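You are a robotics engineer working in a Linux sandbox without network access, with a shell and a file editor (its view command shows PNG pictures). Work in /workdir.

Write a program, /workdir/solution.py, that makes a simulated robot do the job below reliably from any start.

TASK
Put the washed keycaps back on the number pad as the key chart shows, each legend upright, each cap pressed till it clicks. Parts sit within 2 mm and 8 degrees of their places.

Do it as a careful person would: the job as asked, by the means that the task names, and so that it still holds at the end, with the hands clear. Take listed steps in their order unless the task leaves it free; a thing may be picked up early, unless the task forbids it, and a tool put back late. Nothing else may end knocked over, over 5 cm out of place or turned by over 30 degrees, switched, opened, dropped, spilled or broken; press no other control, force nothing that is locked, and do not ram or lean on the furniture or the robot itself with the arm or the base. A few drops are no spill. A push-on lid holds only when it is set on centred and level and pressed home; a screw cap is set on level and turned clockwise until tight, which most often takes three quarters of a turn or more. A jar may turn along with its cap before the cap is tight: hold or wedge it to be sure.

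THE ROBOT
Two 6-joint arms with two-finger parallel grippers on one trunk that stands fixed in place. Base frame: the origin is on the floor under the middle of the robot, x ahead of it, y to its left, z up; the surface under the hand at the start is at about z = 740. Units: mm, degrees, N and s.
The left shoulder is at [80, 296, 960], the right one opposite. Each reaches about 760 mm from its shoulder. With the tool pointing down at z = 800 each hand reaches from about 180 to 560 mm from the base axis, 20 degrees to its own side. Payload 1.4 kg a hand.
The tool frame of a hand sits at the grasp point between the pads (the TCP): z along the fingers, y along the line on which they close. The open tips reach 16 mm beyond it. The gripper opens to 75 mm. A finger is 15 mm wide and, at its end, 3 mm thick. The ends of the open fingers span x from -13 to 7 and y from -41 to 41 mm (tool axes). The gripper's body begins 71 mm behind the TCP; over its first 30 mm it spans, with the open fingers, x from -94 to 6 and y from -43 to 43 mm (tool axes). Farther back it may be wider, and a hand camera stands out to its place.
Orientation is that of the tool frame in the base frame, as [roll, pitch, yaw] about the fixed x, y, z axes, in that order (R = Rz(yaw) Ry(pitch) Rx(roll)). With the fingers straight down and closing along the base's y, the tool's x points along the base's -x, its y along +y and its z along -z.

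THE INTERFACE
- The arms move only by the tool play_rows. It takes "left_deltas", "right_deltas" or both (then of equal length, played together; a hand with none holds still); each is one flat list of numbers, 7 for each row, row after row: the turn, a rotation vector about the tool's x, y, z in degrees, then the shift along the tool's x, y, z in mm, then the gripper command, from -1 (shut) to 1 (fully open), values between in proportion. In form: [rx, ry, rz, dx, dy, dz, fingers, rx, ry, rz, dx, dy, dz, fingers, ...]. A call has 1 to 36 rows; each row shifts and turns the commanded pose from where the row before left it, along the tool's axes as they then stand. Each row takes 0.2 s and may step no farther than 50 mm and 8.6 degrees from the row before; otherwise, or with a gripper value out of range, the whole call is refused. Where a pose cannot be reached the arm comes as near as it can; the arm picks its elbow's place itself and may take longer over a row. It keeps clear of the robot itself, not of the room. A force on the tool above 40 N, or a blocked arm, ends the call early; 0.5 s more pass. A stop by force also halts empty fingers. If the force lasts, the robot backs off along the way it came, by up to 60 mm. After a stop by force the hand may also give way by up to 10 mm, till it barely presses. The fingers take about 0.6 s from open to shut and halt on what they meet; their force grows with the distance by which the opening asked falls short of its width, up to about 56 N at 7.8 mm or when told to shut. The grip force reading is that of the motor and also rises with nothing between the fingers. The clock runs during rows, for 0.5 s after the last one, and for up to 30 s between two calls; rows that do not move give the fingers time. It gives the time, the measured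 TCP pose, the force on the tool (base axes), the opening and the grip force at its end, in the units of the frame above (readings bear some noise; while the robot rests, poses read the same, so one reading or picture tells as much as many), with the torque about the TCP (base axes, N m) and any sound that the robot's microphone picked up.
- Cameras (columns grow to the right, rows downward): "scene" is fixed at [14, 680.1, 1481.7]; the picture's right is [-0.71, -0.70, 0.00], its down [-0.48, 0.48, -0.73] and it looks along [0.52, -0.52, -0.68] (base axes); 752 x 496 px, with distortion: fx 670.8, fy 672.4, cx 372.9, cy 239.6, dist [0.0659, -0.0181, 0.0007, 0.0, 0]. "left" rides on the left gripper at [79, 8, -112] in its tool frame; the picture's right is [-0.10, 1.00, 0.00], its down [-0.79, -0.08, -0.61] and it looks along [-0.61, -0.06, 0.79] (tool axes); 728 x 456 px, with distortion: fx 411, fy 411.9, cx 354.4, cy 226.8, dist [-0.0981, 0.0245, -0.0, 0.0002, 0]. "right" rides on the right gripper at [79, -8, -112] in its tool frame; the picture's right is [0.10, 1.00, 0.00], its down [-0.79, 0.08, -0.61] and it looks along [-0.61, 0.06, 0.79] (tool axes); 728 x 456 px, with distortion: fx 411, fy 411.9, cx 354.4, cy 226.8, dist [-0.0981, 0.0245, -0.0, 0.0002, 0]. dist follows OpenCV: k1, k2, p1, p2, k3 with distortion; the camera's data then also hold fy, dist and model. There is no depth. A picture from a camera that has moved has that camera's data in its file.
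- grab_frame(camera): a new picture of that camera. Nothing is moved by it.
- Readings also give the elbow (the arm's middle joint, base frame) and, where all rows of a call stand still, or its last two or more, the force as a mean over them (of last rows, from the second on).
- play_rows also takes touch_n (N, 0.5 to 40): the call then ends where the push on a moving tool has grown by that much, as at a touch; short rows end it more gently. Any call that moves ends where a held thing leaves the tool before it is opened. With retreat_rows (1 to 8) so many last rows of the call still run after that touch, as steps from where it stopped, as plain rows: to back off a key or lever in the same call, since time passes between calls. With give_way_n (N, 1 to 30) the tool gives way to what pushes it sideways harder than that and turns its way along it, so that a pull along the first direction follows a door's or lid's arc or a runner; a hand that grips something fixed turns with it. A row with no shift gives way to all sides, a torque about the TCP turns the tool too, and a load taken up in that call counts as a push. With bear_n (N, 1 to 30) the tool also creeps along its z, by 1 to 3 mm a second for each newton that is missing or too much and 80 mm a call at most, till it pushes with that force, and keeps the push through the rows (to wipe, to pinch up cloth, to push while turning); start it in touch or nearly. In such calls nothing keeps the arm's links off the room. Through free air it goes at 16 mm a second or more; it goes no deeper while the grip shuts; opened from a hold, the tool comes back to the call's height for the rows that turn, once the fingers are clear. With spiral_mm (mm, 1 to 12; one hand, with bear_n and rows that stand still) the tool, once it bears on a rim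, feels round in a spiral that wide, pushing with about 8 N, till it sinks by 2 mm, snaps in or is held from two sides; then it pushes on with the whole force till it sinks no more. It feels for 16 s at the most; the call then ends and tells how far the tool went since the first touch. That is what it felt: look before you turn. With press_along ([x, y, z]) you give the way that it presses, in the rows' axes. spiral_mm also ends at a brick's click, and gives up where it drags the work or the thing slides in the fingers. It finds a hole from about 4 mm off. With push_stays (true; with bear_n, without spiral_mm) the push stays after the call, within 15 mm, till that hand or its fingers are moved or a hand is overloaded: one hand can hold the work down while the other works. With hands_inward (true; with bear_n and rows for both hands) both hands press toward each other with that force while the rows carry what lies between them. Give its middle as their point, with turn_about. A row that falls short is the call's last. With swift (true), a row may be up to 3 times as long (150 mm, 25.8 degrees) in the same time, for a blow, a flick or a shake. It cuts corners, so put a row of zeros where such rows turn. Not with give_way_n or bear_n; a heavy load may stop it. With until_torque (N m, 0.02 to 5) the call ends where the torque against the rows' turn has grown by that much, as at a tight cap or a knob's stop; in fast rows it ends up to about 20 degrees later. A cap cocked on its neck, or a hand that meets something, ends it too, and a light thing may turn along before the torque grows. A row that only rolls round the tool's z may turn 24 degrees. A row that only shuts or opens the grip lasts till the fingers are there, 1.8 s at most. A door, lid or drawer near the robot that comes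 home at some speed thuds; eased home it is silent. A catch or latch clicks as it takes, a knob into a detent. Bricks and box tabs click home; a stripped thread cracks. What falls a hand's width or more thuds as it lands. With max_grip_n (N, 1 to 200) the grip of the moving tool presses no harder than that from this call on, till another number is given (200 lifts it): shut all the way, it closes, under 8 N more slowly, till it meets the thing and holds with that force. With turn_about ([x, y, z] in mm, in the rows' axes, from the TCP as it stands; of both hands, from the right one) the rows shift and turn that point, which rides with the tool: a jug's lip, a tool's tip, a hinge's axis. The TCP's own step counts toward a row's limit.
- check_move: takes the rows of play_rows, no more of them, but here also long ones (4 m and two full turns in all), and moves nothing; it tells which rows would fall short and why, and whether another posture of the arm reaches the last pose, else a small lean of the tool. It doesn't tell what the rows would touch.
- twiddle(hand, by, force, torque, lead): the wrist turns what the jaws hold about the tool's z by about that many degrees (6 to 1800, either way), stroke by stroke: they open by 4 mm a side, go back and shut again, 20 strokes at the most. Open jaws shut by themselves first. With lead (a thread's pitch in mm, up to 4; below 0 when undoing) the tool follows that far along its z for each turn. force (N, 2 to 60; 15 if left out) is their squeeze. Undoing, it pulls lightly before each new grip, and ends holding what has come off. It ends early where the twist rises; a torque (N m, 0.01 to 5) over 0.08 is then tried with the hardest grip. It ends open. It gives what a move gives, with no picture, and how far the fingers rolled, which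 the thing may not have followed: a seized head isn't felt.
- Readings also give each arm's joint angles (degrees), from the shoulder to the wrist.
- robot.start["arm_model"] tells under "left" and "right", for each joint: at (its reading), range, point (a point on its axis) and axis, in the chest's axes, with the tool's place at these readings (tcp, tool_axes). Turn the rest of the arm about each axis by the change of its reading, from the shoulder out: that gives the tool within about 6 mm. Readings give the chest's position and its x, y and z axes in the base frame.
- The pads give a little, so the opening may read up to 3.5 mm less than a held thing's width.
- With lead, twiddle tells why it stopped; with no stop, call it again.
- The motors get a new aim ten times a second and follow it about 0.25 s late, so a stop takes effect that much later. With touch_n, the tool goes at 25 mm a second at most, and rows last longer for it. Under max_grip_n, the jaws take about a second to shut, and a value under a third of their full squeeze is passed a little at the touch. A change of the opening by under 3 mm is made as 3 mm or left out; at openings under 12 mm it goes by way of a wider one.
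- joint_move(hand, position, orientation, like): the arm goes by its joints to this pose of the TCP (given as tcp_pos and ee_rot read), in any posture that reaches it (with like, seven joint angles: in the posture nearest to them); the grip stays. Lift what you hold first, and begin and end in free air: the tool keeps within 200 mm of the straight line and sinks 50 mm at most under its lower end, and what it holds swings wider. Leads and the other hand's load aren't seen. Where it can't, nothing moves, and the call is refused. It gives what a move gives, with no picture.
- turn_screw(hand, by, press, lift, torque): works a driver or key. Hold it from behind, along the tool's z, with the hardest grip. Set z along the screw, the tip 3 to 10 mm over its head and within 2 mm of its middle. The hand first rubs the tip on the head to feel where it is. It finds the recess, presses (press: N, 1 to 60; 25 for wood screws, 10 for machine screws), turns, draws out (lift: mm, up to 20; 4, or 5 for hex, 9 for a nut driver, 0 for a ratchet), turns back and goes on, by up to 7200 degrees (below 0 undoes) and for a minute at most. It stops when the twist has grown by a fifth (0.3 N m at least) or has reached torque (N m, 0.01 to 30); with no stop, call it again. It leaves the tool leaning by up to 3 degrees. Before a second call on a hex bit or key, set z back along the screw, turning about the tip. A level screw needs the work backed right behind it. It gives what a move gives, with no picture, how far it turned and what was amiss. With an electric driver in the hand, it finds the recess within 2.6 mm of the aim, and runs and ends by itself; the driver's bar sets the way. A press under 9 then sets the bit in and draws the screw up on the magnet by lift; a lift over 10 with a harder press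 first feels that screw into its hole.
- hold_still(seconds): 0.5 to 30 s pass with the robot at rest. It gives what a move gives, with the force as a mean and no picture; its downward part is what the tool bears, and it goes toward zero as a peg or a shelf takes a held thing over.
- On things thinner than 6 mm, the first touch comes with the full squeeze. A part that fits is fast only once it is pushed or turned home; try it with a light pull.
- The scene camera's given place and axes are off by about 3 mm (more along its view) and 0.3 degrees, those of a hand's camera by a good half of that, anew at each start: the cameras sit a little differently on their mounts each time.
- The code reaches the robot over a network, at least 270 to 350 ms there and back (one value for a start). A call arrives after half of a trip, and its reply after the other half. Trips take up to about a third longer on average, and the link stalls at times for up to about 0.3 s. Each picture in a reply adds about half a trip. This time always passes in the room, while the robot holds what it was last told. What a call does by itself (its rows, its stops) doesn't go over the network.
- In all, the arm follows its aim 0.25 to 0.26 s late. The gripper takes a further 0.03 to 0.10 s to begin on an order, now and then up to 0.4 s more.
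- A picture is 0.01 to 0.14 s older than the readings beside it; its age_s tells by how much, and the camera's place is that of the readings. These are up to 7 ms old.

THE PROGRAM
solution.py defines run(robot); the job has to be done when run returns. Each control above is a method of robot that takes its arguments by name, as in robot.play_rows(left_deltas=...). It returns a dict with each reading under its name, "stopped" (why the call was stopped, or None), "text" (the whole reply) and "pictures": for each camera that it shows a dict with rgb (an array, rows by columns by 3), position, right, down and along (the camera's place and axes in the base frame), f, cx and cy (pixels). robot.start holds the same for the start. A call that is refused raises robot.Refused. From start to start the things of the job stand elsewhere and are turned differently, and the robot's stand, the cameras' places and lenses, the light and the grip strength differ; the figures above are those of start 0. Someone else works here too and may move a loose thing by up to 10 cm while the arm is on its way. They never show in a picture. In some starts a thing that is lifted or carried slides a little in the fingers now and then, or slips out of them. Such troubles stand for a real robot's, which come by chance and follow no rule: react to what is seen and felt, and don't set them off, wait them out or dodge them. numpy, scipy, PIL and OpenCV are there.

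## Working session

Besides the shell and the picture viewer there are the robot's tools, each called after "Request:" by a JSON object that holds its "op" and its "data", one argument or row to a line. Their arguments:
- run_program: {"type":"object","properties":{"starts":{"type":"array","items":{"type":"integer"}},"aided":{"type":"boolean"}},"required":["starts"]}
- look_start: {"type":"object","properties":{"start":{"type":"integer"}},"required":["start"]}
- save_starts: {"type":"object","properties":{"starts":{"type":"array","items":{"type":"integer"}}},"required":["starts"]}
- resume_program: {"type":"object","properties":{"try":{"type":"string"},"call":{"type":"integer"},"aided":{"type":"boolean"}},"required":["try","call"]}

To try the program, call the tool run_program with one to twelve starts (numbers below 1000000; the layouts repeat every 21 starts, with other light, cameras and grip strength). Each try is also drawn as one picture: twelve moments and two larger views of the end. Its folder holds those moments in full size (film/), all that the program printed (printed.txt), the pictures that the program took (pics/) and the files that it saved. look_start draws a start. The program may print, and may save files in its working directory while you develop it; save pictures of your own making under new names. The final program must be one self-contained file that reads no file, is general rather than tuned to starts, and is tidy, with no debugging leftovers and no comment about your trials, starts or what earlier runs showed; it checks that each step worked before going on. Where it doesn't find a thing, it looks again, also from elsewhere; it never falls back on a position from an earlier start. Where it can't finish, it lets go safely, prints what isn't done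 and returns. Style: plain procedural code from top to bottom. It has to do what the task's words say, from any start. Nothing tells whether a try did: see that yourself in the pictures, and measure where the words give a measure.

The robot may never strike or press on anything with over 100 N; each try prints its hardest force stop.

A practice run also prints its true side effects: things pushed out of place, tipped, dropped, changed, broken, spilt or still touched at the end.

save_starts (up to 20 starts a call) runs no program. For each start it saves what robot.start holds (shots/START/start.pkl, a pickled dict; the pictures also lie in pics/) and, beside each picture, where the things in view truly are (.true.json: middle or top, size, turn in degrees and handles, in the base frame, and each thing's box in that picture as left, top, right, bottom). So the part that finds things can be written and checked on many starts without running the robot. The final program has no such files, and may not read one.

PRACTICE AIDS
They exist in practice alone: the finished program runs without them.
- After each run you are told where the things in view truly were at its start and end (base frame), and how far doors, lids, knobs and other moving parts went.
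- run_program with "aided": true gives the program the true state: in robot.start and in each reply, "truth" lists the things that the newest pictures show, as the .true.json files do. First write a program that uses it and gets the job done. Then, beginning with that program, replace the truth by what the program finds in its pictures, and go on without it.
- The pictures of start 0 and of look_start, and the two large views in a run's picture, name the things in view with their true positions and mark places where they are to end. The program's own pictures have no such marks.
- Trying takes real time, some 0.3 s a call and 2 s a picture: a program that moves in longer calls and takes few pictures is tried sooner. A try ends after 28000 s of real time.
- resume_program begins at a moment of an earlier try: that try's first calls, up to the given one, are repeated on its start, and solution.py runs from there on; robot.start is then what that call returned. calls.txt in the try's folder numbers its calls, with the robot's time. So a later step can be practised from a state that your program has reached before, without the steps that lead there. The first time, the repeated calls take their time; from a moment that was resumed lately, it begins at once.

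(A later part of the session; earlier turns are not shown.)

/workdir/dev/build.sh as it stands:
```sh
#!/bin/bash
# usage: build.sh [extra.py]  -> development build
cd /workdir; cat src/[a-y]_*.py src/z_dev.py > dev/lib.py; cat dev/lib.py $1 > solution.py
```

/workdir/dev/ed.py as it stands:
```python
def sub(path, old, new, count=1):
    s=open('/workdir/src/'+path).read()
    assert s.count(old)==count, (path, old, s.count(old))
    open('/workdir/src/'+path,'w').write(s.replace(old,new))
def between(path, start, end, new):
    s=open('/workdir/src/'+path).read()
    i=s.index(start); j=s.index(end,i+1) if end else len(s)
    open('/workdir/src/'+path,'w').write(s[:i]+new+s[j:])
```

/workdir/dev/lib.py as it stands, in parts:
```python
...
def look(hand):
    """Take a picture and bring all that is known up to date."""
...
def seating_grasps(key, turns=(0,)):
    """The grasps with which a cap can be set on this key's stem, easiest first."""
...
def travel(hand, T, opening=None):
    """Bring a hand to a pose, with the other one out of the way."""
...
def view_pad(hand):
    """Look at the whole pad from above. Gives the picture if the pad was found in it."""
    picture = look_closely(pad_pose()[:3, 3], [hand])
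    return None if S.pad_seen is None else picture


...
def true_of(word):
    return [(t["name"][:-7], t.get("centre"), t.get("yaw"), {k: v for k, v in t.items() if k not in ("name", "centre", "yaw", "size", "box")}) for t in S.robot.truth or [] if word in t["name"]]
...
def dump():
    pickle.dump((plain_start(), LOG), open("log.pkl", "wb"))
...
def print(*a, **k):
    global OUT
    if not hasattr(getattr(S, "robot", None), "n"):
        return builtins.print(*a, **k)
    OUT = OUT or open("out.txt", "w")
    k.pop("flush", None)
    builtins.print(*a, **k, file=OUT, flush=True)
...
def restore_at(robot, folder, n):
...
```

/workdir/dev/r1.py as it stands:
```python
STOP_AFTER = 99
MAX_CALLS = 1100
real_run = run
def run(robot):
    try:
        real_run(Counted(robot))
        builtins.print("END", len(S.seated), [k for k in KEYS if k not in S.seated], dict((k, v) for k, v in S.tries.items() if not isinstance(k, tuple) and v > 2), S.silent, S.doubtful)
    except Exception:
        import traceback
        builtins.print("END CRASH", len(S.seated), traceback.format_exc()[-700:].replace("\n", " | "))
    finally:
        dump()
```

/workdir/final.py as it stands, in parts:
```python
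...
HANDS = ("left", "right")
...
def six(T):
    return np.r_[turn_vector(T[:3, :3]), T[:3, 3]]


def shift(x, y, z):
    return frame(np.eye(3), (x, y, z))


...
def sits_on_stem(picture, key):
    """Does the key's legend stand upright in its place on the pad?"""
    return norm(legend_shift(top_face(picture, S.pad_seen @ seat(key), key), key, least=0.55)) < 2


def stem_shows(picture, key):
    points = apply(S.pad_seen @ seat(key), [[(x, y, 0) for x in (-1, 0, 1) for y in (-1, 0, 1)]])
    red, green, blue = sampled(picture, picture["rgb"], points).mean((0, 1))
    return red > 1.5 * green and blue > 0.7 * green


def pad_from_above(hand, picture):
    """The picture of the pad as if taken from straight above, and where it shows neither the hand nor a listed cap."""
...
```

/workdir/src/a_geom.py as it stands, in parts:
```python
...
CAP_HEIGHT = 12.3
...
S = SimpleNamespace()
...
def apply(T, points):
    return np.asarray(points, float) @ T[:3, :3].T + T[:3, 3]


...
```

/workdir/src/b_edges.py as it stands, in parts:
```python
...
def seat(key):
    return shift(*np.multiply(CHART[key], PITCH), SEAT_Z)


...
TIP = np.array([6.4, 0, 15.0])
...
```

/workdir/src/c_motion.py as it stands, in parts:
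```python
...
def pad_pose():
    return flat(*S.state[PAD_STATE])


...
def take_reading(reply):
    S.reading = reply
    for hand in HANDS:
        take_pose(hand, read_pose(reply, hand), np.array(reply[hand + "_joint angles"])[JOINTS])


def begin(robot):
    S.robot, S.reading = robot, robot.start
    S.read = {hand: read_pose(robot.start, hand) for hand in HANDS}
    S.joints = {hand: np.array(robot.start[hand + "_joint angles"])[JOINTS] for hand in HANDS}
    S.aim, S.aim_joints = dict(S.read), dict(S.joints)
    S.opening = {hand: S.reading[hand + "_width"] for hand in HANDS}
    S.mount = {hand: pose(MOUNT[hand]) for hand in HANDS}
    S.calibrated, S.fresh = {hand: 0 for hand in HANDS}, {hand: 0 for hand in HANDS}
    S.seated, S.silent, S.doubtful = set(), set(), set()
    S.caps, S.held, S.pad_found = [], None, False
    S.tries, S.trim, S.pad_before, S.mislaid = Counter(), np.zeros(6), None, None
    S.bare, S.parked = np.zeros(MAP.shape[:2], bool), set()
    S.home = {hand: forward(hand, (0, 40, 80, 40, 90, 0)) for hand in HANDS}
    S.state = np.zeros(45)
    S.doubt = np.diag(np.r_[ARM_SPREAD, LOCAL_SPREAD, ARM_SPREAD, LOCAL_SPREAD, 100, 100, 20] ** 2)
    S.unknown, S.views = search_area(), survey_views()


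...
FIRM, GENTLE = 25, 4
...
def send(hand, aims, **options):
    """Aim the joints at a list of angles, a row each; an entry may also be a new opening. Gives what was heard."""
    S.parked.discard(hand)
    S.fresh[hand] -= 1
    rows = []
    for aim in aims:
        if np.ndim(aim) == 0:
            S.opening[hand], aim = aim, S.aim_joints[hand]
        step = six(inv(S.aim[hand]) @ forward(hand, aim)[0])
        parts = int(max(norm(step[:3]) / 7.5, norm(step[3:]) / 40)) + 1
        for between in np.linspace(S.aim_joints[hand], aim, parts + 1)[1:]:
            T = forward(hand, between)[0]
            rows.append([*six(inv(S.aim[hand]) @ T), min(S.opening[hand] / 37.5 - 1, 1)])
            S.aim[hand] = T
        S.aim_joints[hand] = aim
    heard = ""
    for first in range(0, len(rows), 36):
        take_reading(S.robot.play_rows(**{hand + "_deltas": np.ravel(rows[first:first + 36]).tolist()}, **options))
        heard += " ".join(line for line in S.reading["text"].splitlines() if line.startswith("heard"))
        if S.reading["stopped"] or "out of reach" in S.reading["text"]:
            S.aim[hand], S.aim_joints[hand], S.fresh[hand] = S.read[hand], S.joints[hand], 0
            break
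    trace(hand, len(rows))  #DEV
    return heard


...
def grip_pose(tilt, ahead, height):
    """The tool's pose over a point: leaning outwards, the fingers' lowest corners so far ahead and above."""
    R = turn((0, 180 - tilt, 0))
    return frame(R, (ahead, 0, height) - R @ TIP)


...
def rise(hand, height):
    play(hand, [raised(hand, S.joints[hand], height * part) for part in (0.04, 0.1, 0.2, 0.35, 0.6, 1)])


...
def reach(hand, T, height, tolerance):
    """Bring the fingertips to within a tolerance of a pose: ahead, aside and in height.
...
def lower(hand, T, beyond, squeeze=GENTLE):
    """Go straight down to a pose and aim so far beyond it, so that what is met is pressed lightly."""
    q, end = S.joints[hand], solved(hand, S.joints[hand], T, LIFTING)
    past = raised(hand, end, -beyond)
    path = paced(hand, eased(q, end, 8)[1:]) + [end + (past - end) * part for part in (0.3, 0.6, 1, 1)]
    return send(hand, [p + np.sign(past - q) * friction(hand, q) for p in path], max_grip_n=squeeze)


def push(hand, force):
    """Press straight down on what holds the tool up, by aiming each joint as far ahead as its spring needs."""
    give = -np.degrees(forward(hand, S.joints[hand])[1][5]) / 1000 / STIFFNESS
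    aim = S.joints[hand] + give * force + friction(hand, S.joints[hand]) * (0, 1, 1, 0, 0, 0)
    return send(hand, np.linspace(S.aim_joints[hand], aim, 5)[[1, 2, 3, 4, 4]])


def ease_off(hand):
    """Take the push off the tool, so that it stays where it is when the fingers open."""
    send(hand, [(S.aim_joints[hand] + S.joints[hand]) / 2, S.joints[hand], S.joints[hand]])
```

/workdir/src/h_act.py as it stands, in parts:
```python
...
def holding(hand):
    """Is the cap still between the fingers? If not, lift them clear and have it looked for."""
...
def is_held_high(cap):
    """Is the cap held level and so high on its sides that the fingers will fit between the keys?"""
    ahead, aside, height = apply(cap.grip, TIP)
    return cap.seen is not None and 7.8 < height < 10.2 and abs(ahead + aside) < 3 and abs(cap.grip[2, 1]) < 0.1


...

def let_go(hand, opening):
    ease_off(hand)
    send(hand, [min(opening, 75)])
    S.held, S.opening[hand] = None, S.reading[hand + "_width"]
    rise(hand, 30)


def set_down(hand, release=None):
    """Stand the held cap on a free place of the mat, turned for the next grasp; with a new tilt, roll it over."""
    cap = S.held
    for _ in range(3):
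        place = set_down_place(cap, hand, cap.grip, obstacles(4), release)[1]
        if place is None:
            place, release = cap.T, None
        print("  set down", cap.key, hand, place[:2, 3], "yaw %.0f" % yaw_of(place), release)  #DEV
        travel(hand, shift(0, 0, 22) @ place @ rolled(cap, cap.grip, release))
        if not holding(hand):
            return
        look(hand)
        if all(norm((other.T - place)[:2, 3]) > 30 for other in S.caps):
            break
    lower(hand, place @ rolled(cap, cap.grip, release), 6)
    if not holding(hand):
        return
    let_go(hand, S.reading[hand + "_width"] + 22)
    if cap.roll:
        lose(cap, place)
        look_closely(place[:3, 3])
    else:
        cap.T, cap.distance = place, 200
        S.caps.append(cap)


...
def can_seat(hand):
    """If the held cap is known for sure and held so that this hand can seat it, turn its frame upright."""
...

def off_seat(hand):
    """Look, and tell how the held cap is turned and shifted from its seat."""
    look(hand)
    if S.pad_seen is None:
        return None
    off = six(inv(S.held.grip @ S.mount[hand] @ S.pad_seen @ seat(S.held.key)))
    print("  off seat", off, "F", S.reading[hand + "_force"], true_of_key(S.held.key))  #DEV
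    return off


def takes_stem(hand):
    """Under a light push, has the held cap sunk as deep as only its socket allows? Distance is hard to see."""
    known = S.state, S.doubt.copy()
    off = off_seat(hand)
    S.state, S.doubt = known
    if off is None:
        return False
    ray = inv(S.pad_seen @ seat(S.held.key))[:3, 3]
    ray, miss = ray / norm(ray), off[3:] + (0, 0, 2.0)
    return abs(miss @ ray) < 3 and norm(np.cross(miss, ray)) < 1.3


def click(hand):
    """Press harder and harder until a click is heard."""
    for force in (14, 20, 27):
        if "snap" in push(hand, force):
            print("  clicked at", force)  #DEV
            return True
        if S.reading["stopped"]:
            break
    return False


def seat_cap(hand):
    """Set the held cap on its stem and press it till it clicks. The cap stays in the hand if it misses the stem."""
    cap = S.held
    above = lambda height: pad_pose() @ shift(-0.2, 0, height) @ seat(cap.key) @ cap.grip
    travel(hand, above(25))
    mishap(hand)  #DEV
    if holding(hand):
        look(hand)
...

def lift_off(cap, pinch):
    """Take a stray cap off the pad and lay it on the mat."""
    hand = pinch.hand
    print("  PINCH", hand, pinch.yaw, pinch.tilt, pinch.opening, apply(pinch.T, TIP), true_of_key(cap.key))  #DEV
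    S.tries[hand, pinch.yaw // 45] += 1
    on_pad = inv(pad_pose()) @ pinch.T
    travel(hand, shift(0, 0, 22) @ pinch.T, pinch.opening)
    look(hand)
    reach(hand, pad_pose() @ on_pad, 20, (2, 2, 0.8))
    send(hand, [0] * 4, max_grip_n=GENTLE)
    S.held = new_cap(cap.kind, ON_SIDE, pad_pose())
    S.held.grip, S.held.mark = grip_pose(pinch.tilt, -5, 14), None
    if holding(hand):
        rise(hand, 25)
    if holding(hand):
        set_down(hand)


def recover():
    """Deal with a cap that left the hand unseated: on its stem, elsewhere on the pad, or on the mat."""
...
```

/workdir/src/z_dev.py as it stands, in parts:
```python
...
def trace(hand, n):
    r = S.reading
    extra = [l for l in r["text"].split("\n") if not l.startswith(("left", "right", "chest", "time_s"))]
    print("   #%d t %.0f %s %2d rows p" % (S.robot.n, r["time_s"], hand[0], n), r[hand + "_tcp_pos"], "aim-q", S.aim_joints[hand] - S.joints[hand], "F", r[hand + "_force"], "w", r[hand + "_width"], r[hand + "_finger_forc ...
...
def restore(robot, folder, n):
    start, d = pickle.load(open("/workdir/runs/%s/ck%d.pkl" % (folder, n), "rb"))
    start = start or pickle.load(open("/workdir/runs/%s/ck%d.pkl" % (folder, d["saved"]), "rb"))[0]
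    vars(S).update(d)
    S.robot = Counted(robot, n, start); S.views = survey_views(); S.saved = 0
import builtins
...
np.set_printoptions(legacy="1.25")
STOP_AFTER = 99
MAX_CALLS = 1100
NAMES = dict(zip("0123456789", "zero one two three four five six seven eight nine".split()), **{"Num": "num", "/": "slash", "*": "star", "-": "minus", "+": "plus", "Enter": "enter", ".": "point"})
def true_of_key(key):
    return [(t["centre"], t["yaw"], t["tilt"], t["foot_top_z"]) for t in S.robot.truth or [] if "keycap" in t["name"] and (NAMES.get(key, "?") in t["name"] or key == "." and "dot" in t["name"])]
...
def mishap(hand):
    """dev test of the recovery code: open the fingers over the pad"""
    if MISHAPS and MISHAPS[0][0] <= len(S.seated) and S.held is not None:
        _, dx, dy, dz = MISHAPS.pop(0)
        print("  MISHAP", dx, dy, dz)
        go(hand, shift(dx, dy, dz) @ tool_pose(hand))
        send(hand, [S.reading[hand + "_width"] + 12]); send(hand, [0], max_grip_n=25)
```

```bash
cd /workdir; cat > dev/r3.py <<'E'
def run(robot):
    restore_at(robot, "045_start6", 417)
    cap = S.mislaid
    hand = "left"
    view_pad(hand)
    grasp = seating_grasps(cap.key)[0]
    above = lambda height: pad_pose() @ seat(cap.key) @ grip_pose(grasp.tilt, 0, CAP_HEIGHT + height)
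    builtins.print(grasp.tilt, true_of("four"))
    travel(hand, above(22), 0)
    for _ in range(2):
        look(hand)
        reach(hand, above(9), 7, (1.2, 1.2, 2))
    look(hand)
    heard = lower(hand, above(0), 7)
    for force in (0, 10, 14, 20, 27):
        if force: heard = push(hand, force)
        look(hand)
        tip = apply(inv(S.mount[hand] @ S.pad_seen @ seat("4")), TIP) if S.pad_seen is not None else None
        builtins.print(S.robot.n, force, heard, S.reading[hand + "_force"], tip, true_of("four"))
    dump()
E
bash dev/build.sh dev/r3.py
```

```text
(no output)
```

Request:
{"op": "resume_program", "data": {
  "try": "045_start6",
  "call": 417,
  "aided": true
}}

```text
start 6: the program ran to its end; ended at 984 s after 17 calls; force stops 0; side effects: np k7 is still touched; np k4 is still touched; picture: runs/046_start6/film.png
truly, at the start (base frame, mm): num lock keycap middle [541.0, 316.0, 746.0], turned 179.0 degrees; slash keycap middle [593.0, 336.0, 746.0], turned -170.0 degrees; star keycap middle [351.0, 299.0, 746.0], turned -167.0 degrees; minus keycap middle [404.0, 18.0, 746.0], turned 98.0 degrees; digit seven keycap middle [590.0, -125.0, 746.0], turned 124.0 degrees; digit eight keycap middle [474.0, 73.0, 746.0], turned -91.0 degrees; digit nine keycap middle [369.0, 244.0, 746.0], turned 56.0 degrees; plus keycap middle [491.0, -147.0, 746.0], turned 133.0 degrees; digit four keycap middle [401.0, 100.0, 746.0], turned 151.0 degrees; digit five keycap middle [502.0, -45.0, 746.0], turned -121.0 degrees; digit six keycap middle [625.0, 62.0, 746.0], turned -61.0 degrees; digit one keycap middle [611.0, -14.0, 746.0], turned -50.0 degrees; digit two keycap middle [420.0, 316.0, 746.0], turned 18.0 degrees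; digit three keycap middle [421.0, 204.0, 746.0], turned 99.0 degrees; enter keycap middle [500.0, 492.0, 746.0], turned 50.0 degrees; digit zero keycap middle [552.0, 27.0, 746.0], turned -13.0 degrees
truly, at the end (base frame, mm): num lock keycap middle [561.0, 178.0, 770.0], turned -89.0 degrees; slash keycap middle [561.0, 159.0, 770.0], turned 92.0 degrees; star keycap middle [561.0, 140.0, 770.0], turned -92.0 degrees; minus keycap middle [561.0, 121.0, 770.0], turned -92.0 degrees; digit seven keycap middle [542.0, 178.0, 767.0], turned -89.0 degrees; digit eight keycap middle [542.0, 159.0, 770.0], turned -89.0 degrees; digit nine keycap middle [542.0, 140.0, 770.0], turned -90.0 degrees; plus keycap middle [533.0, 121.0, 770.0], turned -90.0 degrees; digit four keycap middle [525.0, 178.0, 768.0], turned -90.0 degrees; digit five keycap middle [523.0, 159.0, 770.0], turned -91.0 degrees; digit six keycap middle [523.0, 140.0, 770.0], turned -91.0 degrees; digit one keycap middle [611.0, -14.0, 746.0], turned -50.0 degrees; digit two keycap middle [420.0, 316.0, 746.0], turned 18.0 degrees; digit three keycap middle [421.0, 204.0, 746.0], turned 99.0 degrees; enter keycap middle [500.0, 492.0, 746.0], turned 50.0 degrees; digit zero keycap middle [552.0, 27.0, 746.0], turned -13.0 degrees
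28 [('digit four', [523.0, 178.0, 770.0], -95.0, {'tilt': 0, 'foot_top_z': [764.0, 776.0]})]
426 0  [-4.1, 0.2, 7.2] [ 4.46 -1.32  9.58] [('digit four', [524.0, 178.0, 767.0], -90.0, {'tilt': 13, 'foot_top_z': [759.0, 776.0]})]
428 10  [-0.4, -0.4, 14.4] [ 4.69 -1.36  9.14] [('digit four', [524.0, 178.0, 767.0], -90.0, {'tilt': 14, 'foot_top_z': [759.0, 776.0]})]
430 14  [1.1, 0.0, 19.6] [ 4.96 -1.38  9.  ] [('digit four', [524.0, 178.0, 767.0], -90.0, {'tilt': 16, 'foot_top_z': [759.0, 776.0]})]
432 20  [-2.4, 0.1, 23.9] [ 8.99 -1.92  7.81] [('digit four', [525.0, 178.0, 768.0], -90.0, {'tilt': 20, 'foot_top_z': [759.0, 777.0]})]
434 27  [1.5, -1.6, 29.4] [ 9.   -2.09  7.68] [('digit four', [525.0, 178.0, 768.0], -90.0, {'tilt': 22, 'foot_top_z': [758.0, 777.0]})]
```

```bash
cd /workdir; cat > dev/x8.py <<'E'
import re,glob,numpy as np,sys
R=[]
for f in sorted(sum([glob.glob('runs/%s_start*/out.txt'%b) for b in sys.argv[1:]],[])):
    L=open(f).read().split('\n'); prev=None; key=None; tilt=None
    for i,l in enumerate(L):
        m=re.match(r'  hover (\S+) (\w+) (\d+) (-?\d+)',l)
        if m: key,hand,tilt=m[1],m[2],int(m[4])
        m=re.match(r'  off seat \[(.*?)\] F \[(.*?)\] (?:\[\(\[(.*?)\])?',l)
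        if m:
            off=np.array(m[1].split(),float); F=np.array(m[2].split(','),float)
            if off[5]<10 and prev is not None and prev[5]>10:
                R.append((f,key,hand,tilt,prev,off,F,'NOT SEATED' in L[i+1]))
            prev=off
row={'Num':2,'/':2,'*':2,'-':2,'7':1,'8':1,'9':1,'+':1,'4':0,'5':0,'6':0,'1':-1,'2':-1,'3':-1,'Enter':-1,'0':-2,'.':-2}
for r in R:
    if r[7]: print(r[0][5:16],r[1],r[2],r[3],'pre',r[4][3:].round(1),'post',r[5][3:].round(1),r[6])
for k in (2,1,0,-1,-2):
    X=[r for r in R if row[r[1]]==k and not r[7]]
    print(k,len(X),'pre',np.mean([r[4][3:] for r in X],0).round(2),'post',np.mean([r[5][3:] for r in X],0).round(2),np.std([r[5][3:] for r in X],0).round(2),'F',np.mean([r[6] for r in X],0).round(1), 'tilt',np.mean([r[3] for r in X]).round(0))
for lo,hi in ((-2,-.8),(-.8,-.4),(-.4,0),(0,.4),(.4,2)):
    X=[r for r in R if lo<=r[4][3]<hi]; print(lo,hi,len(X),sum(r[7] for r in X))
E
python dev/x8.py 033 035 045; grep -h "heard: [0-9]" runs/045_*/out.txt | cut -c1-250
```

```text
033_start0/ . left 32 pre [ 0.   1.  15.2] post [-0.5 -0.2  5.1] [-8.8  2.5  9.5]
033_start13 * right 36 pre [-0.4  0.1 17.7] post [2.1 1.8 0.4] [-5.4 -3.8  3.3]
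033_start13 6 left 28 pre [ 0.3  0.4 15.6] post [0.6 0.1 0.5] [-0.4 -0.2  5.4]
033_start16 * left 28 pre [-0.7  0.8 15.1] post [ 4.6 -1.1  0.4] [-8.3  5.2  3.1]
033_start19 * left 28 pre [-0.7  0.  14.9] post [ 2.2 -1.2  0.7] [-13.3   7.4   4.4]
033_start4/ - right 36 pre [-1.   0.7 17.4] post [3.8 4.1 0.3] [ 0.4 -0.2  3.7]
035_start17 Enter right 28 pre [-1.1  0.6 14.5] post [1.2 2.3 0.4] [-5.9 -5.2  4. ]
035_start18 * left 28 pre [-0.  -1.1 16. ] post [ 2.8 -1.2  1.5] [-12.2   6.4   4.6]
035_start18 5 right 32 pre [ 0.6 -0.4 16. ] post [2.4 1.7 8.8] [-11.9  -9.9   5.5]
035_start7/ 0 left 28 pre [ 0.5 -0.3 15.2] post [ 2.7 -1.1  7.4] [-8.5  1.2 12.3]
045_start15 Num left 28 pre [-0.4  0.4 15.4] post [ 3.4 -1.   1.1] [-6.9  1.7  5.2]
045_start17 Num left 28 pre [-0.6 -0.7 16.3] post [ 1.  -0.6  1.3] [-11.6   4.7   4.7]
045_start17 Num left 28 pre [-0.6  0.1 17. ] post [ 2.8 -0.7  1.3] [-4.4  1.8  5.1]
045_start17 Num left 28 pre [-1.  -0.1 15.9] post [ 2.5 -0.8  1.4] [-3.8  1.   5.5]
045_start17 Num left 28 pre [-0. -0. 15.] post [ 1.5 -0.5  1.4] [-12.6   5.4   4.3]
045_start17 Num left 28 pre [ 0.2  0.3 14.5] post [ 3.1 -0.6  1.3] [-12.6   4.9   4.9]
045_start4/ * left 32 pre [-0.3 -0.  15.3] post [ 2.3 -0.9  0.7] [-7.   3.5  4.4]
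045_start4/ * left 32 pre [ 0.7  0.5 17.2] post [ 3.3 -0.9  0.8] [-7.   3.4  4.3]
045_start6/ 4 left 28 pre [ 0.3 -0.3 15.5] post [ 2.2 -1.8  7.7] [-6.   0.7  9. ]
045_start9/ - left 28 pre [-0.6  0.2 14. ] post [ 1.7 -1.1  0.9] [-7.5  4.8  5. ]
045_start9/ Num left 28 pre [-0.5  0.6 14.8] post [ 2.7 -0.8  0.6] [-6.7  3.9  3.4]
045_start9/ Num left 28 pre [ 0.1  0.1 15.8] post [ 2.5 -0.9  0.6] [-5.1  2.3  4.8]
2 143 pre [-0.3  -0.12 16.03] post [-0.2  -0.03 -1.91] [0.46 0.17 0.3 ] F [-5.1  1.9  4.3] tilt 29.0
1 144 pre [-0.26 -0.06 15.97] post [-0.17 -0.01 -1.92] [0.35 0.14 0.22] F [-5.2  1.5  4.6] tilt 29.0
0 107 pre [-0.28 -0.11 15.81] post [-0.21 -0.02 -1.87] [0.48 0.14 0.32] F [-4.8  1.   4.8] tilt 29.0
-1 142 pre [-0.17 -0.02 15.85] post [-0.16  0.02 -1.93] [0.37 0.14 0.28] F [-4.7  1.3  4.9] tilt 28.0
-2 72 pre [-0.16 -0.13 15.97] post [-0.06  0.02 -1.93] [0.41 0.14 0.28] F [-4.7 -1.2  4.6] tilt 29.0
-2 -0.8 99 3
-0.8 -0.4 148 8
-0.4 0 161 3
0 0.4 146 5
0.4 2 76 3
Pressed, but no click heard: 4
```

```bash
cd /workdir; n=$(grep -n "^CAP Num" runs/045_start17/out.txt | tail -1 | cut -d: -f1); sed -n "${n},+130p" runs/045_start17/out.txt | grep "off seat\|11 rows\|SEATED\|REFIT\|GRIP" | head -26 | cut -c1-200; grep -h "11 rows.* w 1[34].* 2[0-9]\.[0-9] " runs/045_start*/out.txt | awk -F'aim-q' '{print $2}' | tr -d '[]' | awk '{n++; a+=$2; b+=$4; aa+=$2*$2; bb+=$4*$4} END {print n, a/n, sqrt(aa/n-a*a/n/n), b/n, sqrt(bb/n-b*b/n/n)}'
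```

```text
  GRIP h 9.3 felt 8.2 21.9
      REFIT 0.84 43 turn [ 0.86  0.17 -0.  ] tip [-0.84  0.    8.51] excess -0.7 [0.   0.25] 0.8440533
  off seat [-0.9   0.24  0.07 -0.64 -0.66 16.33] F [0.0, 0.1, 0.1] [([563.0, 77.0, 786.0], -94.0, 3, [779.0, 793.0])]
   #198 t 468 l 11 rows p [565.7, 82.9, 783.7] aim-q [ 0.02  2.09  0.62 -1.47 -0.19 -0.03] F [-11.6, 4.7, 4.7] w 14.0 22.9 
  off seat [-0.64  0.42  0.16  1.04 -0.65  1.33] F [-11.6, 4.7, 4.7] [([564.0, 77.0, 771.0], -94.0, 3, [764.0, 778.0])]
  NOT SEATED
  off seat [-0.77  0.17 -0.18 -0.58  0.06 16.95] F [-3.8, 2.7, -1.4] [([563.0, 77.0, 787.0], -94.0, 3, [780.0, 793.0])]
   #207 t 485 l 11 rows p [566.2, 82.2, 783.5] aim-q [-0.01  2.5  -0.32 -0.53 -0.21 -0.08] F [-4.4, 1.8, 5.1] w 14.0 22.6 
  off seat [-0.66 -0.07 -0.09  2.81 -0.73  1.33] F [-4.4, 1.8, 5.1] [([566.0, 76.0, 771.0], -94.0, 3, [764.0, 778.0])]
  NOT SEATED
  off seat [-1.16 -0.14 -0.15  0.62 -1.15 16.33] F [-0.7, 0.9, 0.4] [([564.0, 76.0, 786.0], -93.0, 3, [779.0, 793.0])]
  off seat [-0.9   0.19 -0.07 -0.95 -0.06 15.87] F [-0.7, 0.6, 0.1] [([562.0, 77.0, 786.0], -93.0, 3, [779.0, 792.0])]
   #217 t 505 l 11 rows p [566.1, 83.0, 783.5] aim-q [ 0.05  2.48 -0.28 -0.5  -0.1   0.09] F [-3.8, 1.0, 5.5] w 14.0 22.3 
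  off seat [-0.79 -0.14  0.04  2.5  -0.76  1.36] F [-3.8, 1.0, 5.5] [([566.0, 76.0, 771.0], -93.0, 3, [764.0, 778.0])]
  NOT SEATED
  off seat [-1.1  -0.49  0.01 -0.02 -0.01 15.04] F [3.8, -0.9, 1.2] [([563.0, 77.0, 785.0], -93.0, 3, [778.0, 791.0])]
   #226 t 520 l 11 rows p [565.7, 83.3, 783.4] aim-q [ 0.04  2.14  0.52 -1.34  0.    0.  ] F [-12.6, 5.4, 4.3] w 14.0 22.6 
  off seat [-0.95 -0.31  0.04  1.49 -0.51  1.42] F [-12.6, 5.4, 4.3] [([565.0, 77.0, 771.0], -93.0, 3, [764.0, 778.0])]
  NOT SEATED
  off seat [-0.96 -0.45 -0.05  0.18  0.31 14.54] F [-1.4, 0.1, 0.6] [([563.0, 78.0, 784.0], -93.0, 3, [777.0, 791.0])]
   #233 t 534 l 11 rows p [566.9, 83.1, 783.2] aim-q [ 0.02  2.25  0.17 -0.73 -0.16  0.04] F [-12.6, 4.9, 4.9] w 14.0 22.9 
  off seat [-0.97 -0.69 -0.01  3.09 -0.62  1.28] F [-12.6, 4.9, 4.9] [([566.0, 77.0, 771.0], -93.0, 2, [764.0, 778.0])]
  NOT SEATED
  off seat [-1.66 -0.37 -0.36 -0.58 -1.66 17.14] F [1.9, -1.0, 0.6] [([563.0, 76.0, 787.0], -93.0, 3, [780.0, 794.0])]
   #241 t 550 l 11 rows p [563.3, 83.9, 781.0] aim-q [-0.07  2.2  -0.16 -1.09 -0.31  0.01] F [0.0, 0.1, 4.9] w 14.0 22.6 
203 2.08571 0.157986 -1.05828 0.261201
```

```bash
cd /workdir; python - <<'E'
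import sys,re; sys.path.insert(0,'dev')
from ed import *
sub('c_motion.py','''an entry may also be a new opening. Gives what was heard."""''','''an entry may also be a new opening."""''')
sub('c_motion.py','''    heard = ""
    for first''','''    for first''')
sub('c_motion.py','''        heard += " ".join(line for line in S.reading["text"].splitlines() if line.startswith("heard"))
''','')
sub('c_motion.py','''    trace(hand, len(rows))  #DEV
    return heard
''','''    trace(hand, len(rows))  #DEV
''')
sub('c_motion.py','''    S.reading = reply
    for hand in HANDS:
''','''    S.reading = reply
    S.clicked |= any(line.startswith("heard") and "snap" in line for line in reply["text"].splitlines())
    for hand in HANDS:
''')
sub('c_motion.py','''    S.caps, S.held, S.pad_found = [], None, False
''','''    S.caps, S.held, S.pad_found, S.clicked = [], None, False, False
''')
sub('c_motion.py','    return send(hand, [p + np.sign','    send(hand, [p + np.sign')
sub('c_motion.py','    return send(hand, np.linspace(S.aim_joints','    send(hand, np.linspace(S.aim_joints')
between('h_act.py','def off_seat(hand):','def lift_off(','''def off_seat(hand, key, grip):
    """Look, and tell how what is held with this grip is turned and shifted from the key's seat."""
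    look(hand)
    if S.pad_seen is None:
        return None
    off = six(inv(grip() @ S.mount[hand] @ S.pad_seen @ seat(key)))
    print("  off seat", off, "F", S.reading[hand + "_force"], true_of_key(key))  #DEV
    return off
''' if 0 else '''def off_seat(hand):
    """How the held cap is turned and shifted from its seat in the last picture."""
    off = six(inv(S.held.grip @ S.mount[hand] @ S.pad_seen @ seat(S.held.key)))
    print("  off seat", off, "F", S.reading[hand + "_force"], true_of_key(S.held.key))  #DEV
    return off


def sees_pad(hand, pressing=False):
    """Look, and tell whether the pad was found. A pressing arm bends, so nothing is learnt about it then."""
    known = S.state, S.doubt.copy()
    look(hand)
    if pressing:
        S.state, S.doubt = known
    return S.pad_seen is not None


def takes_stem(key, off):
    """Under a light push, has the cap sunk as deep as only its socket allows? Distance is hard to see."""
    ray = inv(S.pad_seen @ seat(key))[:3, 3]
    ray, miss = ray / norm(ray), off[3:] + (0, 0, 2.0)
    return abs(miss @ ray) < 3 and norm(np.cross(miss, ray)) < 1.3


def click(hand):
    """Press harder and harder until a click is heard."""
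    for force in (14, 20, 27):
        if not S.clicked and not S.reading["stopped"]:
            push(hand, force)
            print("  pushed", force, S.clicked)  #DEV


def seat_cap(hand):
    """Set the held cap on its stem and press it till it clicks.

    If it misses, the next descent allows for that. It stays in the hand if it may have been twisted by a neighbour."""
    cap, aim, lead = S.held, np.array([-0.2, 0]), np.array([-0.7, 0])
    above = lambda place, height: pad_pose() @ shift(*place, height) @ seat(cap.key) @ cap.grip
    travel(hand, above(aim, 25))
    mishap(hand)  #DEV
    if holding(hand):
        look(hand)
    S.clicked = False
    for attempt in range(7):
        if not holding(hand) or not can_seat(hand):
            return
        reach(hand, above(aim, 16), 7, (0.8, 0.7, 2))
        off = off_seat(hand) if holding(hand) and sees_pad(hand) else None
        if (off is None or not is_held_high(cap) or norm(off[3:5] - aim) > 1.1 + 0.12 * attempt
                or norm(off[:3]) > 4 + 0.3 * attempt):
            continue
        lower(hand, above(lead, 0), 7, FIRM)
        off = off_seat(hand) if not S.clicked and holding(hand) and sees_pad(hand, pressing=True) else None
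        on_stem = off is not None and takes_stem(cap.key, off)
        if on_stem and SKIP_CLICK:  #DEV
            ease_off(hand); let_go(hand, max(S.reading[hand + "_width"], 13) + 3.3)  #DEV
            cap.T, S.mislaid = pad_pose(), cap; S.tries["mislaid"] = 0  #DEV
            return  #DEV
        if on_stem:
            click(hand)
        ease_off(hand)
        if on_stem or S.clicked:
            let_go(hand, max(S.reading[hand + "_width"], 13) + 3.3)
            cap.T, S.mislaid = pad_pose(), None if S.clicked else cap
            return confirm(hand, cap) if S.clicked else None
        print("  NOT SEATED")  #DEV
        if holding(hand):
            rise(hand, 24)
        if off is None or off[5] > 4:
            return
        lead = lead - np.clip(0.35 * off[3:5], -0.8, 0.8)


def confirm(hand, cap):
    """Check from above that a pressed cap stands on its stem, and note how the pad looks with it."""
    S.seated.add(cap.key)
    S.silent = S.silent - {cap.key} if S.clicked else S.silent | {cap.key}
    picture = view_pad(hand)
    print("  SEATED", cap.key, picture is not None and sits_on_stem(picture, cap.key), "clicked", S.clicked, S.match, true_of_key(cap.key))  #DEV
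    if picture is None:
        S.pad_before = None
    elif sits_on_stem(picture, cap.key) or S.clicked and not stem_shows(picture, cap.key):
        S.pad_before = pad_from_above(hand, picture)
    else:
        S.seated.remove(cap.key)
        S.mislaid = cap


def press_from_above(cap):
    """Click a cap that sits loosely on its stem, with the shut fingers. Off its middle they would only tilt it."""
    grasp, lead, S.clicked = seating_grasps(cap.key)[0], np.array([-2.5, 0]), False
    hand, pressing = grasp.hand, grip_pose(grasp.tilt, 0, CAP_HEIGHT)
    above = lambda height: pad_pose() @ shift(*lead, height) @ seat(cap.key) @ pressing
    travel(hand, above(22), 0)
    for attempt in range(6):
        for _ in range(2):
            look(hand)
            reach(hand, above(9), 7, (1, 1, 2))
        lower(hand, above(0), 7)
        if sees_pad(hand, pressing=True):
            miss = apply(inv(S.mount[hand] @ S.pad_seen @ seat(cap.key)), TIP)[:2]
            print("  tip at", miss, lead, true_of_key(cap.key))  #DEV
            lead = lead - np.clip(0.6 * miss, -2, 2)
            if norm(miss) < 1.8 + 0.2 * attempt:
                click(hand)
        ease_off(hand)
        rise(hand, 20)
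        if S.clicked:
            break
    print("  PRESSED", cap.key, S.clicked, attempt)  #DEV
    confirm(hand, cap)


''')
sub('h_act.py','''def let_go(hand, opening):
    ease_off(hand)
''','''def let_go(hand, opening):
''')
sub('h_act.py','''    let_go(hand, S.reading[hand + "_width"] + 22)
''','''    ease_off(hand)
    let_go(hand, S.reading[hand + "_width"] + 22)
''')
sub('z_dev.py','STOP_AFTER = 99\n','STOP_AFTER = 99\nSKIP_CLICK = False\n')
sub('z_dev.py','''    vars(S).update(d)
''','''    S.clicked = False; vars(S).update(d)
''')
E
cat > dev/r3.py <<'E'
def run(robot):
    restore_at(robot, "045_start6", 417)
    recover()
    dump()
    builtins.print("".join(l for l in open("out.txt") if any(w in l for w in ("tip at", "pushed", "PRESSED", "SEATED"))))
E
bash dev/build.sh dev/r3.py; python dev/final.py | grep -v "{'key'}"
```

```text
unused top: []
shadows in contrast {'a', 'b'}
shadows in cast {'a', 'b'}
shadows in edge_points {'a'}
unused in renew_aim {None}
shadows in eased {'a'}
S unread set() S unset set()
lines 1871 long []
```

Request:
{"op": "resume_program", "data": {
  "try": "045_start6",
  "call": 417,
  "aided": true
}}

```text
start 6: the program ran to its end; ended at 981 s after 13 calls; force stops 0; side effects: none; picture: runs/047_start6/film.png
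truly, at the start (base frame, mm): num lock keycap middle [541.0, 316.0, 746.0], turned 179.0 degrees; slash keycap middle [593.0, 336.0, 746.0], turned -170.0 degrees; star keycap middle [351.0, 299.0, 746.0], turned -167.0 degrees; minus keycap middle [404.0, 18.0, 746.0], turned 98.0 degrees; digit seven keycap middle [590.0, -125.0, 746.0], turned 124.0 degrees; digit eight keycap middle [474.0, 73.0, 746.0], turned -91.0 degrees; digit nine keycap middle [369.0, 244.0, 746.0], turned 56.0 degrees; plus keycap middle [491.0, -147.0, 746.0], turned 133.0 degrees; digit four keycap middle [401.0, 100.0, 746.0], turned 151.0 degrees; digit five keycap middle [502.0, -45.0, 746.0], turned -121.0 degrees; digit six keycap middle [625.0, 62.0, 746.0], turned -61.0 degrees; digit one keycap middle [611.0, -14.0, 746.0], turned -50.0 degrees; digit two keycap middle [420.0, 316.0, 746.0], turned 18.0 degrees; digit three keycap middle [421.0, 204.0, 746.0], turned 99.0 degrees; enter keycap middle [500.0, 492.0, 746.0], turned 50.0 degrees; digit zero keycap middle [552.0, 27.0, 746.0], turned -13.0 degrees
truly, at the end (base frame, mm): num lock keycap middle [561.0, 178.0, 770.0], turned -89.0 degrees; slash keycap middle [561.0, 159.0, 770.0], turned 92.0 degrees; star keycap middle [561.0, 140.0, 770.0], turned -92.0 degrees; minus keycap middle [561.0, 121.0, 770.0], turned -92.0 degrees; digit seven keycap middle [542.0, 178.0, 770.0], turned -89.0 degrees; digit eight keycap middle [542.0, 159.0, 770.0], turned -89.0 degrees; digit nine keycap middle [542.0, 140.0, 770.0], turned -90.0 degrees; plus keycap middle [533.0, 121.0, 770.0], turned -90.0 degrees; digit four keycap middle [523.0, 178.0, 770.0], turned -93.0 degrees; digit five keycap middle [523.0, 159.0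, 770.0], turned -91.0 degrees; digit six keycap middle [523.0, 140.0, 770.0], turned -91.0 degrees; digit one keycap middle [611.0, -14.0, 746.0], turned -50.0 degrees; digit two keycap middle [420.0, 316.0, 746.0], turned 18.0 degrees; digit three keycap middle [421.0, 204.0, 746.0], turned 99.0 degrees; enter keycap middle [500.0, 492.0, 746.0], turned 50.0 degrees; digit zero keycap middle [552.0, 27.0, 746.0], turned -13.0 degrees
  tip at [-2.51 -0.6 ] [-2.5  0. ] [([523.0, 178.0, 767.0], -93.0, 0, [761.0, 773.0])]
  PRESSED 4 True 0
  SEATED 4 True clicked True (0.91505176, array([0.  , 0.25])) [([523.0, 178.0, 770.0], -93.0, 0, [764.0, 776.0])]
```

```bash
cd /workdir; ls runs | tail -3; cat runs/047_start6/out.txt | grep -v "reach\|went\|miss\|  pad " | cut -c1-200; sed -n '/^def off_seat/,/^def lift_off/p' src/h_act.py | wc -l; cat src/i_run.py | head -5
```

```text
045_start9
046_start6
047_start6
   #418 t 959 l 14 rows p [502.1, 159.0, 824.3] aim-q [ 0.1   0.33 -1.01  0.32 -0.14 -0.07] F [-0.8, 0.3, -1.0] w 74.8 0.2 
   #420 t 964 l 13 rows p [519.2, 178.7, 813.2] aim-q [ 0.1  -0.22  0.24 -0.28  0.12  0.07] F [4.0, -1.3, -0.5] w 28.6 0.1 
   #422 t 967 l  8 rows p [520.5, 178.7, 799.6] aim-q [-0.03 -0.16  0.01  0.05  0.13  0.04] F [0.2, -0.3, 0.4] w 0.0 16.3 
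   #424 t 971 l 11 rows p [520.2, 178.4, 788.2] aim-q [-0.05  1.94  0.02 -1.18 -0.03 -0.03] F [-1.7, -0.3, 4.9] w 0.0 16.1 ['heard: snap']
  tip at [-2.51 -0.6 ] [-2.5  0. ] [([523.0, 178.0, 767.0], -93.0, 0, [761.0, 773.0])]
   #426 t 973 l  3 rows p [520.7, 178.5, 788.9] aim-q [0.05 0.08 0.01 0.04 0.09 0.07] F [1.6, -0.8, 2.2] w 0.0 15.6 
   #427 t 976 l  8 rows p [522.1, 177.7, 809.2] aim-q [-0.07 -0.01  0.    0.44 -0.07 -0.06] F [-1.3, 0.3, -0.1] w 0.0 16.0 
  PRESSED 4 True 0
   #429 t 980 l 13 rows p [502.7, 159.1, 823.7] aim-q [ 0.19  0.04 -0.57  0.25  0.02 -0.07] F [-0.2, -0.3, -0.3] w 74.8 0.0 
  SEATED 4 True clicked True (0.91505176, array([0.  , 0.25])) [([523.0, 178.0, 770.0], -93.0, 0, [764.0, 776.0])]
113

def inspect_pad():
    """Check each legend on the finished pad, with the other hand's camera too if need be. Bare stems are done again."""
    S.doubtful = set(S.seated)
    for hand in sorted(HANDS, key=lambda hand: hand in S.parked):
```

```bash
cd /workdir; sed -i 's/np.array(\[-2.5, 0\]), False/np.array([-1.8, 0]), False/' src/h_act.py; (cat dev/r1.py; echo "SKIP_CLICK = True") > dev/r5.py; bash dev/build.sh dev/r5.py; python -c "import solution"
```

```text
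(no output)
```

Request:
{"op": "run_program", "data": {
  "starts": [0,16,12],
  "aided": true
}}

```text
start 0: the program ran to its end; ended at 2240 s after 1077 calls; force stops 0; side effects: none; picture: runs/048_start0/film.png
truly, at the start (base frame, mm): num lock keycap middle [635.0, 254.0, 746.0], turned 15.0 degrees; slash keycap middle [377.0, 325.0, 746.0], turned 52.0 degrees; star keycap middle [479.0, 14.0, 746.0], turned -69.0 degrees; minus keycap middle [410.0, 136.0, 746.0], turned -19.0 degrees; digit seven keycap middle [592.0, -151.0, 746.0], turned 129.0 degrees; digit eight keycap middle [533.0, 415.0, 746.0], turned -42.0 degrees; digit nine keycap middle [354.0, 164.0, 746.0], turned 82.0 degrees; plus keycap middle [273.0, 6.0, 746.0], turned 119.0 degrees; digit four keycap middle [642.0, 459.0, 746.0], turned 68.0 degrees; digit five keycap middle [565.0, -191.0, 746.0], turned -156.0 degrees; digit six keycap middle [453.0, 396.0, 746.0], turned -145.0 degrees; digit one keycap middle [352.0, 258.0, 746.0], turned -70.0 degrees; digit two keycap middle [518.0, 38.0, 746.0], turned -160.0 degrees; digit three keycap middle [542.0, 310.0, 746.0], turned -102.0 degrees; enter keycap middle [513.0, 242.0, 746.0], turned -4.0 degrees; digit zero keycap middle [399.0, 227.0, 746.0], turned -49.0 degrees
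truly, at the end (base frame, mm): num lock keycap middle [562.0, 174.0, 770.0], turned -91.0 degrees; slash keycap middle [563.0, 155.0, 770.0], turned 90.0 degrees; star keycap middle [563.0, 136.0, 770.0], turned -89.0 degrees; minus keycap middle [563.0, 117.0, 770.0], turned -90.0 degrees; digit seven keycap middle [543.0, 174.0, 770.0], turned -91.0 degrees; digit eight keycap middle [544.0, 155.0, 770.0], turned -89.0 degrees; digit nine keycap middle [544.0, 136.0, 770.0], turned -90.0 degrees; plus keycap middle [535.0, 117.0, 770.0], turned -89.0 degrees; digit four keycap middle [524.0, 174.0, 770.0], turned -92.0 degrees; digit five keycap middle [525.0, 155.0, 770.0], turned -89.0 degrees; digit six keycap middle [525.0, 136.0, 770.0], turned -89.0 degrees; digit one keycap middle [505.0, 173.0, 770.0], turned -89.0 degrees; digit two keycap middle [506.0, 154.0, 770.0], turned -88.0 degrees; digit three keycap middle [506.0, 135.0, 770.0], turned -89.0 degrees; enter keycap middle [497.0, 116.0, 770.0], turned -91.0 degrees; digit zero keycap middle [486.0, 164.0, 771.0], turned -89.0 degrees
truly, parts that move: enter switch stem slides from 0 (shut) to 3 (open) mm: -0 at the start, -0 to -0 on the way, -0 at the end; digit nine switch stem slides from 0 (shut) to 3 (open) mm: -0 at the start, -0 to -0 on the way, -0 at the end; digit six switch stem slides from 0 (shut) to 3 (open) mm: -0 at the start, -0 to -0 on the way, -0 at the end; digit zero switch stem slides from 0 (shut) to 3 (open) mm: -0 at the start, -0 to -0 on the way, -0 at the end; digit one switch stem slides from 0 (shut) to 3 (open) mm: -0 at the start, -0 to -0 on the way, -0 at the end; decimal point switch stem slides from 0 (shut) to 3 (open) mm: -0 at the start, -0 to -0 on the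 way, -0 at the end; digit seven switch stem slides from 0 (shut) to 3 (open) mm: -0 at the start, -0 to -0 on the way, -0 at the end; num lock switch stem slides from 0 (shut) to 3 (open) mm: -0 at the start, -0 to -0 on the way, -0 at the end
END 16 ['0'] {'-': 17, '*': 17, '/': 17, 'Num': 19, '+': 17, '9': 18, '8': 17, '7': 18, '6': 17, '5': 18, '4': 18, 'Enter': 17, '3': 17, '2': 17, '1': 17, '.': 18, '0': 17} set() set()

start 16: the program ran to its end; ended at 1778 s after 812 calls; force stops 0; side effects: none; picture: runs/048_start16/film.png
truly, at the start (base frame, mm): num lock keycap middle [502.0, -71.0, 746.0], turned 91.0 degrees; slash keycap middle [362.0, 180.0, 746.0], turned 129.0 degrees; star keycap middle [429.0, -62.0, 746.0], turned 57.0 degrees; minus keycap middle [541.0, -44.0, 746.0], turned 50.0 degrees; digit seven keycap middle [380.0, -209.0, 746.0], turned 153.0 degrees; digit eight keycap middle [344.0, 265.0, 746.0], turned 103.0 degrees; digit nine keycap middle [611.0, 172.0, 746.0], turned 19.0 degrees; plus keycap middle [428.0, 6.0, 746.0], turned 165.0 degrees; digit four keycap middle [536.0, 227.0, 746.0], turned -98.0 degrees; digit five keycap middle [547.0, 147.0, 746.0], turned -45.0 degrees; digit six keycap middle [480.0, 197.0, 746.0], turned 151.0 degrees; digit one keycap middle [381.0, 83.0, 746.0], turned 98.0 degrees; digit two keycap middle [455.0, -201.0, 746.0], turned -110.0 degrees; digit three keycap middle [357.0, -73.0, 746.0], turned -70.0 degrees; enter keycap middle [541.0, 299.0, 746.0], turned -34.0 degrees; digit zero keycap middle [548.0, -130.0, 746.0], turned -150.0 degrees
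truly, at the end (base frame, mm): num lock keycap middle [563.0, 75.0, 770.0], turned -91.0 degrees; slash keycap middle [563.0, 56.0, 770.0], turned 90.0 degrees; star keycap middle [562.0, 37.0, 770.0], turned -88.0 degrees; minus keycap middle [562.0, 18.0, 770.0], turned -94.0 degrees; digit seven keycap middle [544.0, 75.0, 770.0], turned -94.0 degrees; digit eight keycap middle [544.0, 56.0, 770.0], turned -96.0 degrees; digit nine keycap middle [543.0, 37.0, 770.0], turned -92.0 degrees; plus keycap middle [534.0, 18.0, 770.0], turned -91.0 degrees; digit four keycap middle [525.0, 76.0, 770.0], turned -93.0 degrees; digit five keycap middle [525.0, 57.0, 770.0], turned -95.0 degrees; digit six keycap middle [524.0, 38.0, 770.0], turned -90.0 degrees; digit one keycap middle [506.0, 76.0, 770.0], turned -93.0 degrees; digit two keycap middle [506.0, 57.0, 770.0], turned -91.0 degrees; digit three keycap middle [505.0, 38.0, 770.0], turned -91.0 degrees; enter keycap middle [495.0, 19.0, 770.0], turned -95.0 degrees; digit zero keycap middle [487.0, 67.0, 770.0], turned -91.0 degrees
truly, parts that move: plus switch stem slides from 0 (shut) to 3 (open) mm: -0 at the start, -0 to -0 on the way, -0 at the end; minus switch stem slides from 0 (shut) to 3 (open) mm: -0 at the start, -0 to -0 on the way, -0 at the end; enter switch stem slides from 0 (shut) to 3 (open) mm: -0 at the start, -0 to -0 on the way, -0 at the end; decimal point switch stem slides from 0 (shut) to 3 (open) mm: -0 at the start, -0 to -0 on the way, -0 at the end; digit zero switch stem slides from 0 (shut) to 3 (open) mm: -0 at the start, -0 to -0 on the way, -0 at the end; digit one switch stem slides from 0 (shut) to 3 (open) mm: -0 at the start, -0 to -0 on the way, -0 at the end; star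 switch stem slides from 0 (shut) to 3 (open) mm: -0 at the start, -0 to 3.2 on the way, -0 at the end; digit nine switch stem slides from 0 (shut) to 3 (open) mm: -0 at the start, -0 to -0 on the way, -0 at the end
END 17 [] {} set() set()

start 12: the program ran to its end; ended at 2206 s after 1023 calls; force stops 0; side effects: none; picture: runs/048_start12/film.png
truly, at the start (base frame, mm): num lock keycap middle [633.0, 298.0, 746.0], turned -180.0 degrees; slash keycap middle [576.0, 231.0, 746.0], turned 129.0 degrees; star keycap middle [462.0, 389.0, 746.0], turned 137.0 degrees; minus keycap middle [501.0, -48.0, 746.0], turned 26.0 degrees; digit seven keycap middle [651.0, -200.0, 746.0], turned 46.0 degrees; digit eight keycap middle [468.0, 293.0, 746.0], turned -123.0 degrees; digit nine keycap middle [535.0, -191.0, 746.0], turned -10.0 degrees; plus keycap middle [637.0, -251.0, 746.0], turned 103.0 degrees; digit four keycap middle [521.0, 215.0, 746.0], turned -29.0 degrees; digit five keycap middle [354.0, -56.0, 746.0], turned -112.0 degrees; digit six keycap middle [339.0, 56.0, 746.0], turned -39.0 degrees; digit one keycap middle [642.0, 24.0, 746.0], turned -7.0 degrees; digit two keycap middle [374.0, 214.0, 746.0], turned 130.0 degrees; digit three keycap middle [394.0, -254.0, 746.0], turned 168.0 degrees; enter keycap middle [415.0, 175.0, 746.0], turned 13.0 degrees; digit zero keycap middle [424.0, 101.0, 746.0], turned -37.0 degrees
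truly, at the end (base frame, mm): num lock keycap middle [562.0, 75.0, 770.0], turned -89.0 degrees; slash keycap middle [562.0, 56.0, 770.0], turned 90.0 degrees; star keycap middle [562.0, 37.0, 770.0], turned -91.0 degrees; minus keycap middle [562.0, 18.0, 770.0], turned -86.0 degrees; digit seven keycap middle [543.0, 75.0, 770.0], turned -90.0 degrees; digit eight keycap middle [543.0, 56.0, 770.0], turned -92.0 degrees; digit nine keycap middle [543.0, 37.0, 770.0], turned -90.0 degrees; plus keycap middle [534.0, 18.0, 770.0], turned -91.0 degrees; digit four keycap middle [524.0, 75.0, 770.0], turned -90.0 degrees; digit five keycap middle [524.0, 56.0, 770.0], turned -89.0 degrees; digit six keycap middle [524.0, 37.0, 770.0], turned -90.0 degrees; digit one keycap middle [505.0, 75.0, 770.0], turned -89.0 degrees; digit two keycap middle [505.0, 56.0, 770.0], turned -90.0 degrees; digit three keycap middle [505.0, 37.0, 770.0], turned -85.0 degrees; enter keycap middle [495.0, 17.0, 770.0], turned -84.0 degrees; digit zero keycap middle [486.0, 65.0, 770.0], turned -90.0 degrees
truly, parts that move: plus switch stem slides from 0 (shut) to 3 (open) mm: -0 at the start, -0 to -0 on the way, -0 at the end; enter switch stem slides from 0 (shut) to 3 (open) mm: -0 at the start, -0 to -0 on the way, -0 at the end; decimal point switch stem slides from 0 (shut) to 3 (open) mm: -0 at the start, -0 to -0 on the way, -0 at the end; digit zero switch stem slides from 0 (shut) to 3 (open) mm: -0 at the start, -0 to -0 on the way, -0 at the end; digit four switch stem slides from 0 (shut) to 3 (open) mm: -0 at the start, -0 to -0 on the way, -0 at the end; digit one switch stem slides from 0 (shut) to 3 (open) mm: -0 at the start, -0 to -0 on the way, -0 at the end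; digit seven switch stem slides from 0 (shut) to 3 (open) mm: -0 at the start, -0 to -0 on the way, -0 at the end; minus switch stem slides from 0 (shut) to 3 (open) mm: -0 at the start, -0 to 3.2 on the way, -0 at the end
END 17 [] {'+': 3} set() set()
```

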